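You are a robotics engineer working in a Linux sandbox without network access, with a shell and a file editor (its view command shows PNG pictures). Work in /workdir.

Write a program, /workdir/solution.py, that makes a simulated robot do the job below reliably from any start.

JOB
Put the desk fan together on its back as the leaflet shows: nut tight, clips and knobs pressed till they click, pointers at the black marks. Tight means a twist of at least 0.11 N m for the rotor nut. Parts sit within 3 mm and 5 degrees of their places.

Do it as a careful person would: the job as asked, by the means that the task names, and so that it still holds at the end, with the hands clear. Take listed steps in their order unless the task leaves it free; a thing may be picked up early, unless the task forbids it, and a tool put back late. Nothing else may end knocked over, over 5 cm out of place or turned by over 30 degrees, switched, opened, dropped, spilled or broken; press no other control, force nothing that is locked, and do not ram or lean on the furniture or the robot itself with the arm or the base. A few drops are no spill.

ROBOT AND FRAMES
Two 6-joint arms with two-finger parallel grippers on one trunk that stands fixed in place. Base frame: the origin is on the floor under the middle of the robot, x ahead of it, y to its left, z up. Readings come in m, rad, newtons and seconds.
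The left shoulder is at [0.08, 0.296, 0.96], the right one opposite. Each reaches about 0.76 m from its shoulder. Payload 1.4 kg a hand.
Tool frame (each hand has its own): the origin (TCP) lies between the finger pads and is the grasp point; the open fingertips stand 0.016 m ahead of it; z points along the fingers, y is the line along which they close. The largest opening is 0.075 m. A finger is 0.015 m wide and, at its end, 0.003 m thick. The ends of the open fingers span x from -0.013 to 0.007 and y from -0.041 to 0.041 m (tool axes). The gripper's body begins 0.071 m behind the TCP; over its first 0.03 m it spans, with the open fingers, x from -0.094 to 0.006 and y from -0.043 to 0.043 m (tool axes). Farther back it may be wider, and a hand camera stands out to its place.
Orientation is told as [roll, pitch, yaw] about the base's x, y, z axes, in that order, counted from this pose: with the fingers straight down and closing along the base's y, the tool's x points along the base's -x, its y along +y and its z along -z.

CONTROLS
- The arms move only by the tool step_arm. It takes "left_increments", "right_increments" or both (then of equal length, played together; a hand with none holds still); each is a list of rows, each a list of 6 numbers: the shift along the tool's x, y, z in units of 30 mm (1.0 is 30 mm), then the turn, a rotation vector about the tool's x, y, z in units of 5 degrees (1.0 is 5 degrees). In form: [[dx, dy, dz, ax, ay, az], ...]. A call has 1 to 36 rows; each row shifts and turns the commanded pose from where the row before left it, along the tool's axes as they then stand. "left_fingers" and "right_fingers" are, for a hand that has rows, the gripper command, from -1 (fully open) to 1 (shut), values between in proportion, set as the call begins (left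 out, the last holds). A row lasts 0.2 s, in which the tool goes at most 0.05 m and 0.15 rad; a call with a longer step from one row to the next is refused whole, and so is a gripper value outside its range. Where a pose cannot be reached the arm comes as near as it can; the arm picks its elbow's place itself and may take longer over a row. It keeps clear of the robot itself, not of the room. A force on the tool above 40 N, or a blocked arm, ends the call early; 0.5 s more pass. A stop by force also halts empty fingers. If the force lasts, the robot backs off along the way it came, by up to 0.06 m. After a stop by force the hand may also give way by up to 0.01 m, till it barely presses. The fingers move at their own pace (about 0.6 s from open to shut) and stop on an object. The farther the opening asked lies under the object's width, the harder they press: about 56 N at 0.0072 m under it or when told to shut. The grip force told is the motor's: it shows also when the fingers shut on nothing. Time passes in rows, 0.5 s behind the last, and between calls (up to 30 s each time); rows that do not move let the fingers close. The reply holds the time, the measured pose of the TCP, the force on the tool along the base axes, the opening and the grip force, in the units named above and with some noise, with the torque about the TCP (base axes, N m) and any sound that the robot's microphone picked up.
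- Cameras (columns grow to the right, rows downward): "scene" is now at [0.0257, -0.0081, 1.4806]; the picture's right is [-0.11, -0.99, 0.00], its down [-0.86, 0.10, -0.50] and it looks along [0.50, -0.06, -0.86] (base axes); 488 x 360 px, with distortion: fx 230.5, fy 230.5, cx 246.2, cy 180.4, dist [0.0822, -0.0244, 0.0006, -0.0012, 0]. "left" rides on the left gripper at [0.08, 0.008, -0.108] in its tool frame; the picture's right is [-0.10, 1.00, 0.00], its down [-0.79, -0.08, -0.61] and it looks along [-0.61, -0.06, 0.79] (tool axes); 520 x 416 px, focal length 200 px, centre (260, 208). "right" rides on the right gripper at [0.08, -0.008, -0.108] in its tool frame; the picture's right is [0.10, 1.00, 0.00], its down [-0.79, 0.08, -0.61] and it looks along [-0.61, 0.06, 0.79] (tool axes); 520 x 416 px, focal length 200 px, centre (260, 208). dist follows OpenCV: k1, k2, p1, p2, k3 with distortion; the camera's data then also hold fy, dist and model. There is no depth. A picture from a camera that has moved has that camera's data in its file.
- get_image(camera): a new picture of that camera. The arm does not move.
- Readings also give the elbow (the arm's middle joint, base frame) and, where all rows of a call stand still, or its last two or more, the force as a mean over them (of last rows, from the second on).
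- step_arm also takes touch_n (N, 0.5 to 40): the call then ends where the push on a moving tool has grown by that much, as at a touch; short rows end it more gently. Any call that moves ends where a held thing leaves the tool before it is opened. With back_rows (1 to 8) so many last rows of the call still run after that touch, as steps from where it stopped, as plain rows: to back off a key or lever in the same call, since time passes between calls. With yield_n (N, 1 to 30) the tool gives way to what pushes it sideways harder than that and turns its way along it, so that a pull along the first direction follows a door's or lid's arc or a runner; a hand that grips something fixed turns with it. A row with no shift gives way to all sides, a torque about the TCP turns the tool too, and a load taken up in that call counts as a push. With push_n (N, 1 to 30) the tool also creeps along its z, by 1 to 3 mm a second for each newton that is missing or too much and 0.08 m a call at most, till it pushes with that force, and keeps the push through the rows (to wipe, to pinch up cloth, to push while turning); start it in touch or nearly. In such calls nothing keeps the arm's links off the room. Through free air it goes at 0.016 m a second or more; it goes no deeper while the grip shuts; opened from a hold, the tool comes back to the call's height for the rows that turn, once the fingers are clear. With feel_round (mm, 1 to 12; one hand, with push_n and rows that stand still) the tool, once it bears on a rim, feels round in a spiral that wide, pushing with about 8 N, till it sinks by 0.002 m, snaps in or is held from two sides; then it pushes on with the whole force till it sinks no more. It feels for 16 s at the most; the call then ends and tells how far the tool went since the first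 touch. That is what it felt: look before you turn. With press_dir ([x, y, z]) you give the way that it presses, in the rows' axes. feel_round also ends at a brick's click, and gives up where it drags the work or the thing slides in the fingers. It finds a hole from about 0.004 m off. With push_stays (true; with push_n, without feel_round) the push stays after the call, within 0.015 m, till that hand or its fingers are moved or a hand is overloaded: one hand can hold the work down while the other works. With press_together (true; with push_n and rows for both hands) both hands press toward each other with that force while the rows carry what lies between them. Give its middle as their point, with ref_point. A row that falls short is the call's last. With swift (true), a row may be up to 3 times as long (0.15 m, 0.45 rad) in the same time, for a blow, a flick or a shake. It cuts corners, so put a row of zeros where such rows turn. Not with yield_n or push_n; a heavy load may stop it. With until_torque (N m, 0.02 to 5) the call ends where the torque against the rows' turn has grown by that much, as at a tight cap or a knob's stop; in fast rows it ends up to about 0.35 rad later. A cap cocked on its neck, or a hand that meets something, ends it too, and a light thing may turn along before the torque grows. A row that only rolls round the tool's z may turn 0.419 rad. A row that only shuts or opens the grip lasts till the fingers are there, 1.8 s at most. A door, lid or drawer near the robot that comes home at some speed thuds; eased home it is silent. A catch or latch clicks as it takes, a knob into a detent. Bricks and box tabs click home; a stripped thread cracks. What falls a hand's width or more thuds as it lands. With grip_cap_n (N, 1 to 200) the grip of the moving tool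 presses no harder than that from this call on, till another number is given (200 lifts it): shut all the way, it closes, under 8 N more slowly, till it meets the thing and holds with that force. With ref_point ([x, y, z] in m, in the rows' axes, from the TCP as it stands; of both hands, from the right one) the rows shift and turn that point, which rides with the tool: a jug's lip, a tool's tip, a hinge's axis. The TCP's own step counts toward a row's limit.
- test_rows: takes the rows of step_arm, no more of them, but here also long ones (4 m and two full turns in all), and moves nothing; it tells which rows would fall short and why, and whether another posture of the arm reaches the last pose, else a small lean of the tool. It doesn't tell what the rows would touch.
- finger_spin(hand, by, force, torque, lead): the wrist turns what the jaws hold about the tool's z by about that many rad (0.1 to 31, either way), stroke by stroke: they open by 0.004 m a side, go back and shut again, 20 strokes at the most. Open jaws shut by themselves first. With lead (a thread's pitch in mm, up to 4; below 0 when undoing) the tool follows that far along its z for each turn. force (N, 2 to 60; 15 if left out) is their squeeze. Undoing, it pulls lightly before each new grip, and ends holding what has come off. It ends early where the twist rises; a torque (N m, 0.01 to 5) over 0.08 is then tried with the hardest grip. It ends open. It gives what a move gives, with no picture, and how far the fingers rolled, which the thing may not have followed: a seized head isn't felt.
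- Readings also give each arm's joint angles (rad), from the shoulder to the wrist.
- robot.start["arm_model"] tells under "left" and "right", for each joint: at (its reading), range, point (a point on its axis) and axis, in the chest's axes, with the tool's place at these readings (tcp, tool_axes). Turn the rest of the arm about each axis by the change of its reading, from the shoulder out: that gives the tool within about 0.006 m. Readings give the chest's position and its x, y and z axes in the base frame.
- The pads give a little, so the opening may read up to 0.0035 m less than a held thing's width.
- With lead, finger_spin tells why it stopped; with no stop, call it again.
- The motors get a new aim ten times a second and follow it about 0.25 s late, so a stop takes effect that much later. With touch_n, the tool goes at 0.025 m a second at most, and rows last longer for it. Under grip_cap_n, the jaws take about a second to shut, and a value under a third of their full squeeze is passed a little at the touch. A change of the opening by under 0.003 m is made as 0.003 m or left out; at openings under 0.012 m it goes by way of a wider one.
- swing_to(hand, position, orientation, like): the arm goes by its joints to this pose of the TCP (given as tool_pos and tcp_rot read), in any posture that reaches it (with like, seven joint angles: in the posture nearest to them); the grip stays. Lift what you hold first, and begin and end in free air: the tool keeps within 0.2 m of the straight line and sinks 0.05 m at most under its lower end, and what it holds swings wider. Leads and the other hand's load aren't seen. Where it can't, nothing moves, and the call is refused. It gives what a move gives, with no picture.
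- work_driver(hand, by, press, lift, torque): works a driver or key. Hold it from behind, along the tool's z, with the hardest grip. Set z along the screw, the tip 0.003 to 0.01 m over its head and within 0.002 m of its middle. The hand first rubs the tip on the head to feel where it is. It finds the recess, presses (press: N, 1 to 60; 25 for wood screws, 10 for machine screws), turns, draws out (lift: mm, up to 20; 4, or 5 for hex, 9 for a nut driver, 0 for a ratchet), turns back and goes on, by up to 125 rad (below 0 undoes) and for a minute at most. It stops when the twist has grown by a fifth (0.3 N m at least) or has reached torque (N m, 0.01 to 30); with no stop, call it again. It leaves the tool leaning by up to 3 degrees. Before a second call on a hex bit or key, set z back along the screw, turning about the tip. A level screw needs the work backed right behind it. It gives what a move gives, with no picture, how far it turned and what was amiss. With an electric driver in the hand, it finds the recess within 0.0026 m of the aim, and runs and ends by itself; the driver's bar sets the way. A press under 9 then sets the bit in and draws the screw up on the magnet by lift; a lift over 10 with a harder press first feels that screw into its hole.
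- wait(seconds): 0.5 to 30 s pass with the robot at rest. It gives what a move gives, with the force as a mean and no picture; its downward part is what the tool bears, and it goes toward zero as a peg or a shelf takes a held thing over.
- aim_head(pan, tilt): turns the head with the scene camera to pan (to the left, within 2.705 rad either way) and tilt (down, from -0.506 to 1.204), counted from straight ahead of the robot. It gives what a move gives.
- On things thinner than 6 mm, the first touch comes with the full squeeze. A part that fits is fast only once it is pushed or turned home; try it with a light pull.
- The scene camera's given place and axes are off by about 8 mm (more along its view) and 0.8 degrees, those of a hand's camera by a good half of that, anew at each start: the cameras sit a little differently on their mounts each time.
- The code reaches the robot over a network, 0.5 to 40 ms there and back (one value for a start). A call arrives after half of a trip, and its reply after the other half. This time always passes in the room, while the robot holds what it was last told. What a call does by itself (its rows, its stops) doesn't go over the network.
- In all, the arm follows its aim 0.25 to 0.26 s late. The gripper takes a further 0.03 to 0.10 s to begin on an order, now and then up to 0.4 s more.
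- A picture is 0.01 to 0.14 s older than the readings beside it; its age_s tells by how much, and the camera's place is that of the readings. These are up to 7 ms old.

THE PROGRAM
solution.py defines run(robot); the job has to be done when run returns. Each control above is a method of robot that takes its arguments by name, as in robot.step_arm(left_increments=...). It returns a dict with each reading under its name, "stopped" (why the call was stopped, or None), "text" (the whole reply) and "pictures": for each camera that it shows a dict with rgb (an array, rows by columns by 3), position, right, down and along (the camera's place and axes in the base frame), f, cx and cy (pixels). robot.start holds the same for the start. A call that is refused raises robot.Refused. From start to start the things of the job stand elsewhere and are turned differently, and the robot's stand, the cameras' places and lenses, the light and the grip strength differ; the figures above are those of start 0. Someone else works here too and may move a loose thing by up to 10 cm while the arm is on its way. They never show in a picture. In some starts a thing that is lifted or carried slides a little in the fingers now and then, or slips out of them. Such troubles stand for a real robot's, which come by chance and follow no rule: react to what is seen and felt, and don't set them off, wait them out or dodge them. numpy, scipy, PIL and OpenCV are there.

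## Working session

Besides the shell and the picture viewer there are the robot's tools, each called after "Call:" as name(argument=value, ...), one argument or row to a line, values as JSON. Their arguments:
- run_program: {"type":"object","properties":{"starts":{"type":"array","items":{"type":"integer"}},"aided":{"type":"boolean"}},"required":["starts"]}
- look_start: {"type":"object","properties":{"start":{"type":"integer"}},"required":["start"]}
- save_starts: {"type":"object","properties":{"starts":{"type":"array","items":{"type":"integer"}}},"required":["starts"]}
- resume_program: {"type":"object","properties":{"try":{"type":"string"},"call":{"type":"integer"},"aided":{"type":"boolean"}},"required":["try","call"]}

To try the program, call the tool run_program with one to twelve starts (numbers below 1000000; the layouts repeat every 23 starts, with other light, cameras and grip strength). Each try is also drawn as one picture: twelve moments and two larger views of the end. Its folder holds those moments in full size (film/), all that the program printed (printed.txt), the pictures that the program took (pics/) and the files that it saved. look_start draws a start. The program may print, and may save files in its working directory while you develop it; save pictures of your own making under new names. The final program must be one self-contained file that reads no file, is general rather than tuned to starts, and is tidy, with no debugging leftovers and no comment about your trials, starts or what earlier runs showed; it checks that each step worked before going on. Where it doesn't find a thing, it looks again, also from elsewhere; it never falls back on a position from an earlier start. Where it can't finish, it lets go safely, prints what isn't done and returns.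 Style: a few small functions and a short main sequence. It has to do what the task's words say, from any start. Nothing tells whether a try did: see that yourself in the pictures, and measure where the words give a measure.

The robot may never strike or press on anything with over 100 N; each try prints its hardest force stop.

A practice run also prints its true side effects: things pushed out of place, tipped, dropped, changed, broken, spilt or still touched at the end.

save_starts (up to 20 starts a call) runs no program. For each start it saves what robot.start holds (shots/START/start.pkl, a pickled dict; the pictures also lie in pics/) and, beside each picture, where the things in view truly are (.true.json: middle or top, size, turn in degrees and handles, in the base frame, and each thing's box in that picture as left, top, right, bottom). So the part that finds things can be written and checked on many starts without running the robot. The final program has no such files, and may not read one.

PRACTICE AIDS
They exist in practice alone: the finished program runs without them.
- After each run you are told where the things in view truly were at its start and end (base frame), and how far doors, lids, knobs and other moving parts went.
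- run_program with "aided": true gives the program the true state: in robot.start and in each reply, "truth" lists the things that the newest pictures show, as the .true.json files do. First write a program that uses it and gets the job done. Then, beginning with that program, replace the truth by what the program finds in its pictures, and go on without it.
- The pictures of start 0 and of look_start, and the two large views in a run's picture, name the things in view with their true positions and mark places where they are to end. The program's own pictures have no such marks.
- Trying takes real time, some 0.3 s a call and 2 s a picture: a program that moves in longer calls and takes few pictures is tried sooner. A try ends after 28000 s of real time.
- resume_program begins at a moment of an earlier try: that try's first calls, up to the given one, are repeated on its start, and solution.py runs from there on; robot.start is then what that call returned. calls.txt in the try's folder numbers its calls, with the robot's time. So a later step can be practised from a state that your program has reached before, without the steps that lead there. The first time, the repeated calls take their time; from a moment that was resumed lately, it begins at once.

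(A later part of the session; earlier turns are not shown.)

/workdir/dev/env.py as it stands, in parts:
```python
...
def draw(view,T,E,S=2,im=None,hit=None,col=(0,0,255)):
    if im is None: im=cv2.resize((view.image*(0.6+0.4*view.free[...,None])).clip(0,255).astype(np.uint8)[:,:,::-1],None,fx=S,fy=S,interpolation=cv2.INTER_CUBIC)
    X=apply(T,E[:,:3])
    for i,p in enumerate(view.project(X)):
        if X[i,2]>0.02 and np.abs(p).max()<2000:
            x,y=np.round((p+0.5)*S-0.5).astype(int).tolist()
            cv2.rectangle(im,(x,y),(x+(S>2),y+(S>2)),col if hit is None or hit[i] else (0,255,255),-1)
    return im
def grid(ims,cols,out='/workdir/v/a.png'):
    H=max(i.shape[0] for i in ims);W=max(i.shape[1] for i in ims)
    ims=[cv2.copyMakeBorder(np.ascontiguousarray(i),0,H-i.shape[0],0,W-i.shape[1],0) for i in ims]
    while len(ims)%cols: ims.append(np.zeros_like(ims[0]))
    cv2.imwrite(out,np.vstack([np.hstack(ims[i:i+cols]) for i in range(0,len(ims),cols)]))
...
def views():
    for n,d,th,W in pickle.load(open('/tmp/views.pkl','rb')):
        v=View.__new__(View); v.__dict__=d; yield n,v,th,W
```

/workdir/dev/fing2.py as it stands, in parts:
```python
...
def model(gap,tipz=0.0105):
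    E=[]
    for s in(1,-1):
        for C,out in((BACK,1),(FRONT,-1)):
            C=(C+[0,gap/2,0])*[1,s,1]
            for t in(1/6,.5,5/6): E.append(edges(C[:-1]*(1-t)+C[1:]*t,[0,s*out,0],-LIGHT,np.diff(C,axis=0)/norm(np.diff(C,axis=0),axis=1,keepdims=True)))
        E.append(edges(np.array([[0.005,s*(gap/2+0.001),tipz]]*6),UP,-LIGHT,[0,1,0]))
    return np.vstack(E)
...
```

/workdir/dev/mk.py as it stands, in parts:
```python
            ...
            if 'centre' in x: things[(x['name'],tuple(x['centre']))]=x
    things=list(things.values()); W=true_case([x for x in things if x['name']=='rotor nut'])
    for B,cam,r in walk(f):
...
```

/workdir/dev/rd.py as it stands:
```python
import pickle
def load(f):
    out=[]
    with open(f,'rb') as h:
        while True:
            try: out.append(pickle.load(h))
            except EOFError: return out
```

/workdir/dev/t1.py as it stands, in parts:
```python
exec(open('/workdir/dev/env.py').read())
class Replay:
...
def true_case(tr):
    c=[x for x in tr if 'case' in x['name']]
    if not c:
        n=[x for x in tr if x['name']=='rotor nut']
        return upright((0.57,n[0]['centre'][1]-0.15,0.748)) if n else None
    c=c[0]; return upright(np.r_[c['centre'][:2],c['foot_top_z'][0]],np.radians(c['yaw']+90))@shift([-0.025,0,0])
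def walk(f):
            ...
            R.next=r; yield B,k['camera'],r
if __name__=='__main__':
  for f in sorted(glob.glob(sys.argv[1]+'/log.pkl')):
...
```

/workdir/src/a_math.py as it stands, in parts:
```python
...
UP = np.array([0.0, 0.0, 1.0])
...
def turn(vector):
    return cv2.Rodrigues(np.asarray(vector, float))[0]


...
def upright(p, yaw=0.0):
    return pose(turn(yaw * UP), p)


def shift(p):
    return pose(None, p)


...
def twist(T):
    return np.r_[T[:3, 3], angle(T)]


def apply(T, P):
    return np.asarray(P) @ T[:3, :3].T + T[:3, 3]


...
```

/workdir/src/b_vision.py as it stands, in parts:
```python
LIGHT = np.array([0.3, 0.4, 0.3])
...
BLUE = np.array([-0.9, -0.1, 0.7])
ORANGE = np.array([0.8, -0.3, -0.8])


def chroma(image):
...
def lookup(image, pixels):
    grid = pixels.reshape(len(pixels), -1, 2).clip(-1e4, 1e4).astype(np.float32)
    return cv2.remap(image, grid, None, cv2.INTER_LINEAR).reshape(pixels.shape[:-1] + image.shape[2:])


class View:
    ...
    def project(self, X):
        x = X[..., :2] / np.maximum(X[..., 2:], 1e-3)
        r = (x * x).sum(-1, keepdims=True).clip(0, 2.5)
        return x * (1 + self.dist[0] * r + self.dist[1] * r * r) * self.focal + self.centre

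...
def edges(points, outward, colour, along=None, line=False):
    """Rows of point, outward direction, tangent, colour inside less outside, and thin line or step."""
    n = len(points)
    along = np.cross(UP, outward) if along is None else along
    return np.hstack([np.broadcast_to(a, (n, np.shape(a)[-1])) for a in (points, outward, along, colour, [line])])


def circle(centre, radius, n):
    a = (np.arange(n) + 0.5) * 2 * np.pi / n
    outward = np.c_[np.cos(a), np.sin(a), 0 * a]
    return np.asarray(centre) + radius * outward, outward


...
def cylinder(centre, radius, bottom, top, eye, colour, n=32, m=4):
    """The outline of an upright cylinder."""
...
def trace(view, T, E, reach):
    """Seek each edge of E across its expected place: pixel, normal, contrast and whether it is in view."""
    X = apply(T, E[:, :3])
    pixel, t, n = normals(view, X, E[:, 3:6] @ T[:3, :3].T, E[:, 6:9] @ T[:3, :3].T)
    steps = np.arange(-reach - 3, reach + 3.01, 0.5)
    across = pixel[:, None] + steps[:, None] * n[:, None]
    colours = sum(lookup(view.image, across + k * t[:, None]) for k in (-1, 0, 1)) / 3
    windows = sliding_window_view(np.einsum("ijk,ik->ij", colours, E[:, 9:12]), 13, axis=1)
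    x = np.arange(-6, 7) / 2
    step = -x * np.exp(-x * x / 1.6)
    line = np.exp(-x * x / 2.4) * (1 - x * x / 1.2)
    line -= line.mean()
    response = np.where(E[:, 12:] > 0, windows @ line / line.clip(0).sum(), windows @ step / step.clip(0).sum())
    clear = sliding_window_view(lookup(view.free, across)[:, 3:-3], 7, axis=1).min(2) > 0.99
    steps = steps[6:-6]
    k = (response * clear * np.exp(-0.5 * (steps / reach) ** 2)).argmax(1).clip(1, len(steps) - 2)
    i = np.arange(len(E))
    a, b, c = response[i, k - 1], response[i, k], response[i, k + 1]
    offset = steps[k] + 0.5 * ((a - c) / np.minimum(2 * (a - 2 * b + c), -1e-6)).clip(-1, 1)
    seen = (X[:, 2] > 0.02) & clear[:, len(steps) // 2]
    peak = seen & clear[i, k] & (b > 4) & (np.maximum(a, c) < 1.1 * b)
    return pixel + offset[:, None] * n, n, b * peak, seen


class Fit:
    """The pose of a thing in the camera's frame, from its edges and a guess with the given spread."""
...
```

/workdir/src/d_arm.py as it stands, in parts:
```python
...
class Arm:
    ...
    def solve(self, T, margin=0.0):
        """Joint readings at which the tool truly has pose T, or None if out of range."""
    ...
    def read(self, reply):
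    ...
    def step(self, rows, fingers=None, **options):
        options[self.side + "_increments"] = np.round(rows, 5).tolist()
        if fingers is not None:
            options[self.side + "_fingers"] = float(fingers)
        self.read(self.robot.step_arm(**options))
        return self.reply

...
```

View /workdir/v/a.png

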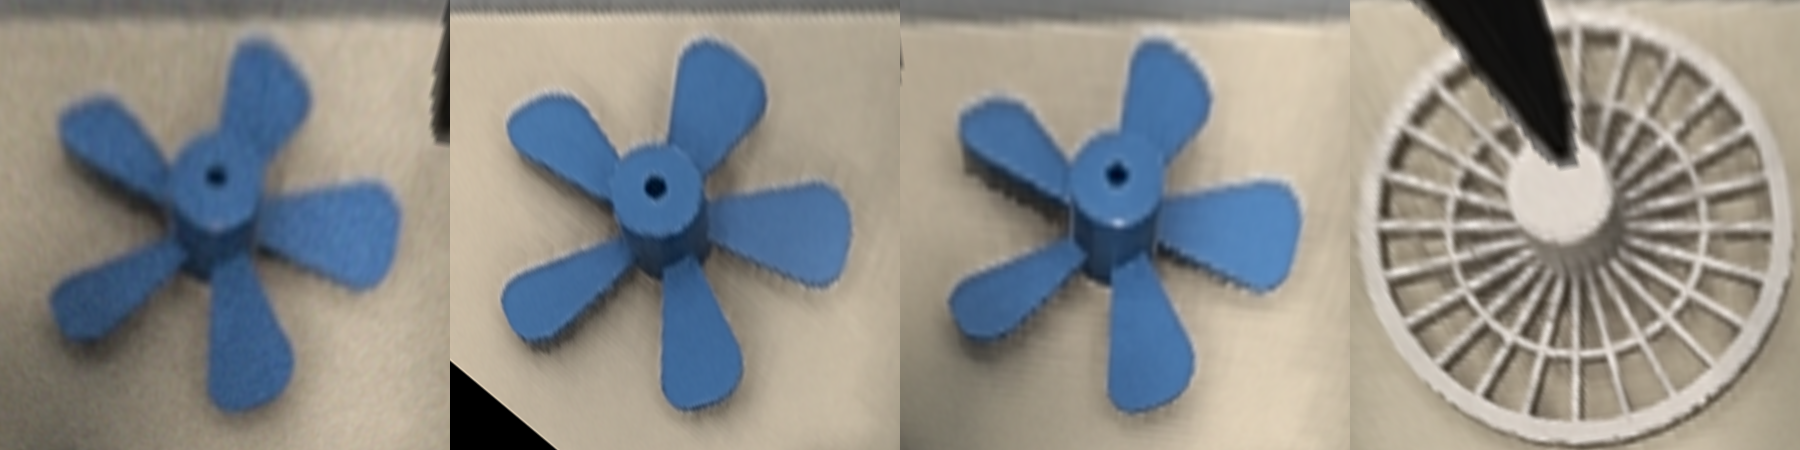

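```bash
cd /workdir && cat > dev/learn.py <<'E'
exec(open('/workdir/dev/env.py').read())
def learn(name,model,p,sig,sel=lambda n:True,reaches=(6,4,3,2,2),yaw=lambda x:np.radians(x['yaw'])):
    D=[]
    for n,v,th,W in views():
        for x in th:
            if x['name']==name and not x['tilt'] and sel(n):
                T=inv(v.pose)@upright(np.r_[x['centre'][:2],x['foot_top_z'][0]],yaw(x))
                px=v.project(T[:3,3])
                if 30<px[0]<490 and 30<px[1]<260 and norm(T[:3,3])<0.42 and lookup(v.free,px[None])[0]>0.5: D.append([n,v,T,np.zeros(3)])
    p=np.array(p,float); p0=p.copy(); sig=np.broadcast_to(sig,p.shape)
    for reach in reaches:
        A=np.diag(1/sig**2); b=(p-p0)/sig**2; keep=[]; allr=[]
        for d in D:
            n,v,T0,o=d; T=T0@shift(o); eye=inv(T)[:3,3]; E=model(p,eye); pix,nn,c,seen=trace(v,T,E,reach)
            f=lambda q,s=np.zeros(3):((v.project(apply(T,model(q,eye)[:,:3]+s))-pix)*nn).sum(1)
            r=f(p); J=np.array([(f(p+np.eye(len(p))[i]*0.01)-r)/0.01 for i in range(len(p))]).T; J=np.clip(J,-4,4)
            G=np.array([(f(p,np.eye(3)[i]*1e-5)-r)/1e-5 for i in range(3)]).T
            w=np.minimum(c/12,1)**2/(1+(r/max(.6,reach/3))**2)**2/0.5**2
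            GG=inv(G.T@(G*w[:,None])+np.eye(3)/0.0007**2); JG=J.T@(G*w[:,None]); gr=G.T@(w*r)+o/0.0007**2
            A+=J.T@(J*w[:,None])-JG@GG@JG.T; b+=J.T@(w*r)-JG@GG@gr; keep.append((GG,gr,JG)); allr.append(r[c>8])
        dp=-np.linalg.solve(A,b); p+=dp
        for d,(GG,gr,JG) in zip(D,keep): d[3]=d[3]-GG@(gr+JG.T@dp)
    r=np.concatenate(allr); print(name,len(D),'views; med|r|',np.median(abs(r)).round(2),'nuis',(np.std([d[3] for d in D],0)*1e3).round(1)); print(p.round(2)); print(np.sqrt(np.diag(inv(A))).round(2))
    return p,D
def blades(B):
    E=[]
    for k in range(5):
        C=B@turn(UP*k*2*np.pi/5).T; a=np.diff(C,axis=0); t=a/norm(a,axis=1,keepdims=True)
        for s in(.25,.75): E.append(edges(C[:-1]+s*a,np.cross(t,UP),BLUE,t))
    return np.vstack(E)
B0=np.array([[22,-8],[42,-14],[60,-20],[68,-18],[73,-8],[73,8],[68,18],[60,20],[42,14],[22,8]],float)
if __name__=='__main__':
    def rotor(p,eye):
        B=np.c_[p[5:25].reshape(10,2),p[25:35]]/1e3
        E=np.vstack([edges(*circle((0,0,p[3]/1e3),p[4]/1e3,16),-LIGHT-0.5*UP),edges(*circle((0,0,p[3]/1e3),p[2]/1e3,40),LIGHT*0.5+BLUE*0.7),blades(B)])
        E[:,:2]+=p[:2]/1e3; return E
    p,D=learn('fan rotor',rotor,np.r_[-2,0,17,24,4.3,B0.ravel(),[7]*10],np.r_[3,3,2,1,1,[2]*20,[5]*10],reaches=(8,6,4,3,2,2))
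    print(np.c_[p[5:25].reshape(10,2),p[25:35]].round(1))
    ims=[]
    for n,v,T,o in D[3::9][:3]:
        T=T@shift(o); c=v.project(T[:3,3]).astype(int)*3; ims.append(draw(v,T,rotor(p,None),3)[max(0,c[1]-200):c[1]+200,max(0,c[0]-230):c[0]+230])
    def grille(p,eye):
        p=p/1e3
        return np.vstack([edges(*circle((0,0,p[1]),p[0],72),LIGHT*.5+[-.5,0,.7]),edges(*circle((0,0,p[3]),p[2],48),-LIGHT),edges(*circle((0,0,p[5]),p[4],32),LIGHT)])
    p,D=learn('front grille',grille,[87,4,80,4,19.5,20],2)
    n,v,T,o=D[3]; T=T@shift(o); c=v.project(T[:3,3]).astype(int)*3; ims.append(draw(v,T,grille(p,None),3)[max(0,c[1]-200):c[1]+200,max(0,c[0]-230):c[0]+230])
    grid(ims,4)
E
python dev/learn.py
```

```text
fan rotor 16 views; med|r| 0.2 nuis [0.3 0.2 0.3]
[ -4.4    1.1   17.59  22.69   3.54  21.73  -8.7   41.3  -15.64  60.28 -22.4   70.12 -18.53  74.28  -7.29  74.35   4.27  67.94  11.3   60.34  13.33  42.3   10.97  21.92   8.64   5.58   3.83   2.47
   3.22   5.89   8.42   9.98  10.35   9.58   8.98]
[0.18 0.47 0.06 0.46 0.06 1.89 0.69 1.88 0.67 0.32 0.12 0.24 0.21 0.2  0.59 0.2  0.29 0.39 0.26 0.61 0.13 1.96 0.28 1.99 0.3  0.58 0.54 0.52 0.52 0.53 0.51 0.51 0.51 0.53 0.55]
[[ 21.7  -8.7   5.6]
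 [ 41.3 -15.6   3.8]
 [ 60.3 -22.4   2.5]
 [ 70.1 -18.5   3.2]
 [ 74.3  -7.3   5.9]
 [ 74.4   4.3   8.4]
 [ 67.9  11.3  10. ]
 [ 60.3  13.3  10.3]
 [ 42.3  11.    9.6]
 [ 21.9   8.6   9. ]]
front grille 15 views; med|r| 0.13 nuis [0.2 0.4 0.5]
[86.42  4.31 78.68  4.78 19.88 17.27]
[0.07 0.26 0.07 0.26 0.04 0.26]
```

View /workdir/v/a.png

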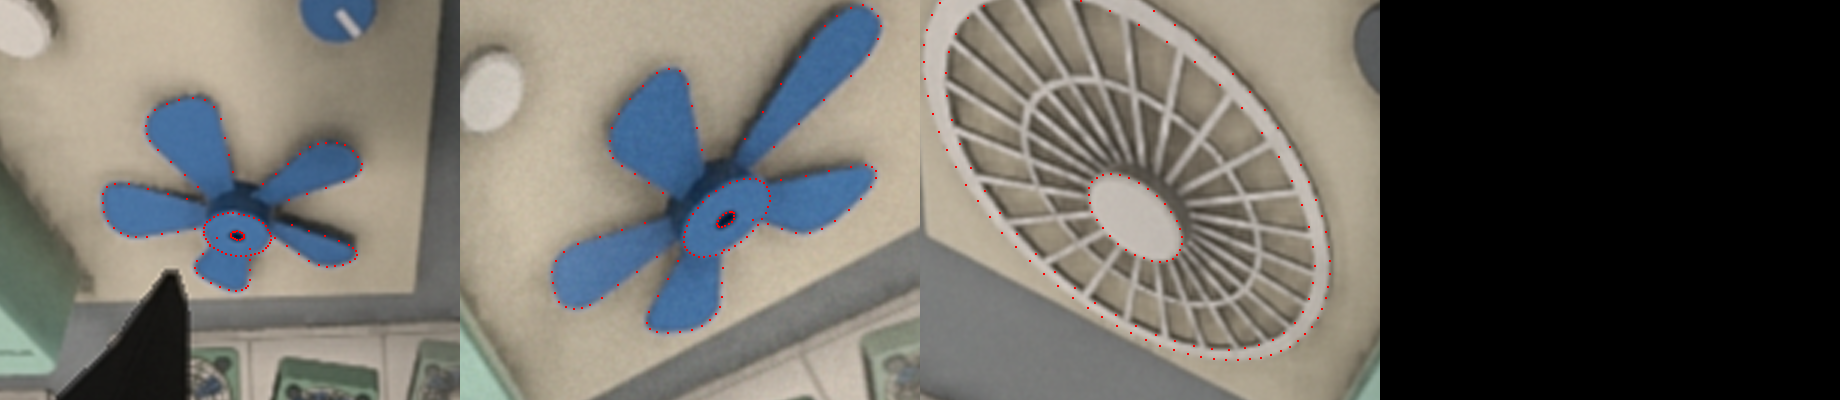

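```bash
cd /workdir && python - <<'E'
s=open('src/b_vision.py').read()
s=s.replace("""    windows = sliding_window_view(np.einsum("ijk,ik->ij", colours, E[:, 9:12]), 13, axis=1)
""","""    windows = sliding_window_view(colours, 13, axis=1)
""")
s=s.replace("""    response = np.where(E[:, 12:] > 0, windows @ line / line.clip(0).sum(), windows @ step / step.clip(0).sum())
""","""    change = np.einsum("ijkl,il->ijk", windows, np.where(E[:, 12:] > 0, line / line.clip(0).sum(), step / step.clip(0).sum()))
    response = np.where(E[:, 9:12].any(1)[:, None], np.einsum("ijk,ik->ij", change, E[:, 9:12]), 0.6 * norm(change, axis=2))
""")
s=s.replace("ORANGE = np.array([0.8, -0.3, -0.8])\n","ORANGE = np.array([0.8, -0.3, -0.8])\nANY = np.zeros(3)\n")
open('src/b_vision.py','w').write(s)
E
cat > dev/learn2.py <<'E'
exec(open('/workdir/dev/learn.py').read().split("if __name__")[0])
def puck(p,eye,col):
    p=p/1e3
    P,N=circle((0,0,0),1,32); far=N[:,:2]@eye[:2]<0.014
    E=[edges(N[far]*p[0]+UP*p[1],N[far],col),edges(N[~far]*p[2]+UP*p[1],N[~far],ANY),edges(N[~far]*p[3],N[~far],col),cylinder((0,0),p[4],0.002,p[1]-0.002,eye,col,4,3)[4:]]
    return np.vstack([np.vstack(E[:2]),np.vstack(E[2:])])
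ims=[]
for name,r,h,col in [('grille clip',15,12,-LIGHT),('grille clip',15,12,ANY),('rotor nut',14,14,ANY),('speed knob',13.5,16,BLUE),('timer knob',13.5,16,ORANGE),('timer knob',13.5,16,ANY)]:
    p,D=learn(name,lambda p,e:puck(p,e,col),[r,h,r,r,r],[1,1,1,1,1],reaches=(3,3,2,2))
    D.sort(key=lambda d:norm(d[2][:3,3]))
    for n,v,T,o in (D[0],D[3],D[len(D)//2]):
        T=T@shift(o); c=v.project(T[:3,3]+T[:3,2]*.007).astype(int)*4; im=draw(v,T,puck(p,inv(T)[:3,3],col),4); ims.append(cv2.getRectSubPix(im,(200,200),(float(c[0]),float(c[1]))))
grid(ims,9)
E
python dev/learn2.py
```

```text
grille clip 83 views; med|r| 0.13 nuis [0.3 0.4 0.3]
[15.47 10.06 15.25 15.45 15.57]
[0.03 0.09 0.04 0.04 0.03]
grille clip 83 views; med|r| 0.13 nuis [0.3 0.4 0.3]
[15.46 10.07 15.26 15.45 15.56]
[0.03 0.09 0.04 0.04 0.03]
rotor nut 31 views; med|r| 0.21 nuis [0.2 0.2 0.2]
[13.05 12.47 14.12 14.1  12.79]
[0.07 0.17 0.07 0.08 0.07]
speed knob 25 views; med|r| 0.19 nuis [0.6 0.3 0.3]
[13.57 14.67 13.81 13.25 13.39]
[0.06 0.17 0.06 0.07 0.05]
timer knob 14 views; med|r| 0.16 nuis [0.5 0.4 0.3]
[13.62 14.66 13.86 13.22 13.56]
[0.07 0.22 0.08 0.09 0.07]
timer knob 14 views; med|r| 0.15 nuis [0.5 0.4 0.3]
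[13.72 14.54 13.82 13.6  13.73]
[0.07 0.22 0.08 0.09 0.07]
```

View /workdir/v/a.png

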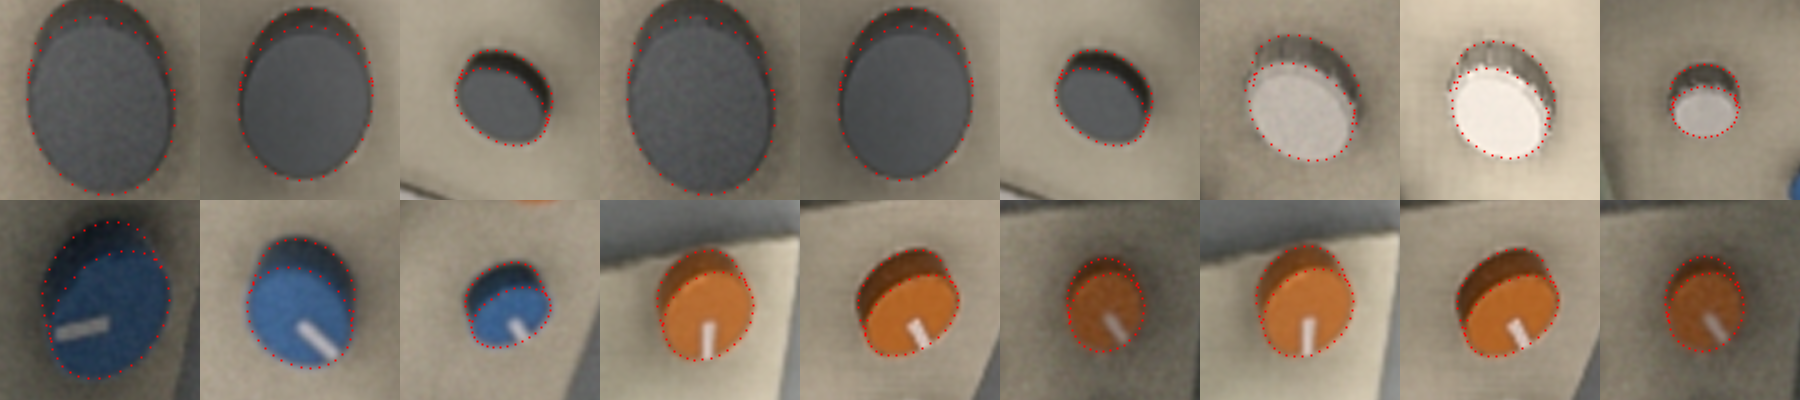

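```bash
cd /workdir && python - <<'E'
s=open('dev/learn.py').read()
s=s.replace("'nuis',(np.std([d[3] for d in D],0)*1e3).round(1))","'nuis',(np.std([d[3] for d in D],0)*1e3).round(1),(np.mean([d[3] for d in D],0)*1e3).round(1))")
open('dev/learn.py','w').write(s)
E
cat > dev/learn2.py <<'E'
exec(open('/workdir/dev/learn.py').read().split("if __name__")[0])
def puck(p,eye,col):
    p=p/1e3
    P,N=circle((0,0,0),1,32); far=N[:,:2]@eye[:2]<0.014
    E=[edges(N*p[0]+UP*p[1],N,col),edges(N[~far]*p[0]+UP*p[2],N[~far],col),cylinder((0,0),p[0],0.002,p[1]-0.002,eye,col,4,3)[4:]]
    return np.vstack(E)
for name,r,h,col in [('grille clip',15,11,ANY),('rotor nut',14,13,ANY),('speed knob',13.5,15,ANY),('timer knob',13.5,15,ANY)]:
    p,D=learn(name,lambda p,e:puck(p,e,col),[r,h,0],[1,2,2],reaches=(3,3,2,2))
    for sp in ([.01,.01,.01,.02,.02,.01],[.01,.01,.001,.02,.02,.01],[.01,.01,.01,.3,.3,.01]):
        X=[];S=[]
        for n,v,T,o in D:
            if norm(T[:3,3])>0.28: continue
            f=Fit(v,T,lambda e:puck(p,e,col),sp,(3,2,2)); X.append(twist(inv(T)@f.pose)); S.append(f.share)
        print('   ',len(X),mm(np.mean(X,0)),mm(np.std(X,0)),np.percentile(S,[0,10,50]).round(2))
E
python dev/learn2.py
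```

```text
grille clip 83 views; med|r| 0.13 nuis [0.3 0.4 0.3] [ 0.1 -0.1 -0. ]
[15.46 10.14  0.06]
[0.01 0.14 0.15]
    15 [ 0.6  0.1  0.6  0.  -0.2 -0. ] [0.3 0.9 2.  0.3 0.1 0. ] [0.6  0.8  0.88]
    15 [ 0.2 -0.1  0.2  0.  -0.1 -0. ] [0.4 0.5 0.2 0.3 0.1 0. ] [0.62 0.79 0.88]
    15 [ 0.7 -0.1  1.  -0.5 -0.2  0. ] [0.3 0.8 1.8 3.  1.8 0. ] [0.74 0.8  0.91]
rotor nut 31 views; med|r| 0.24 nuis [0.2 0.2 0.3] [ 0.1 -0.3 -0. ]
[13.59 11.54 -0.84]
[0.03 0.21 0.23]
    4 [ 0.4 -0.4  0.5  0.2  0.3  0. ] [0.2 0.1 0.5 0.1 0.1 0. ] [0.89 0.89 0.9 ]
    4 [ 0.1 -0.2  0.   0.3  0.3  0. ] [0.1 0.1 0.  0.1 0.1 0. ] [0.87 0.87 0.9 ]
    4 [-0.   0.   0.   1.6  1.1 -0. ] [0.2 0.3 0.5 0.5 0.2 0. ] [0.85 0.86 0.89]
speed knob 25 views; med|r| 0.15 nuis [0.5 0.4 0.3] [-0.5  0.1 -0. ]
[13.73 13.97 -0.27]
[0.03 0.24 0.26]
    7 [-1.  -0.1  1.3 -0.   0.   0. ] [1.  0.2 0.5 0.1 0.3 0. ] [0.79 0.86 0.92]
    7 [-0.7  0.1  0.2 -0.   0.   0. ] [0.6 0.3 0.1 0.2 0.3 0. ] [0.79 0.85 0.92]
    7 [-1.1 -0.1  1.3 -0.1  0.3  0. ] [1.2 0.2 0.6 0.6 1.3 0. ] [0.79 0.85 0.92]
timer knob 14 views; med|r| 0.15 nuis [0.4 0.5 0.3] [-0.4 -0.2 -0. ]
[13.75 14.08 -0.14]
[0.03 0.35 0.37]
numpy/_core/fromnumeric.py:3860: RuntimeWarning: Mean of empty slice.
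  return _methods._mean(a, axis=axis, dtype=dtype,
numpy/_core/_methods.py:144: RuntimeWarning: invalid value encountered in scalar divide
  ret = ret.dtype.type(ret / rcount)
Traceback (most recent call last):
  File "/workdir/dev/learn2.py", line 14, in <module>
    print('   ',len(X),mm(np.mean(X,0)),mm(np.std(X,0)),np.percentile(S,[0,10,50]).round(2))
                       ~~^^^^^^^^^^^^^^
  File "<string>", line 19, in mm
IndexError: too many indices for array: array is 0-dimensional, but 1 were indexed
```

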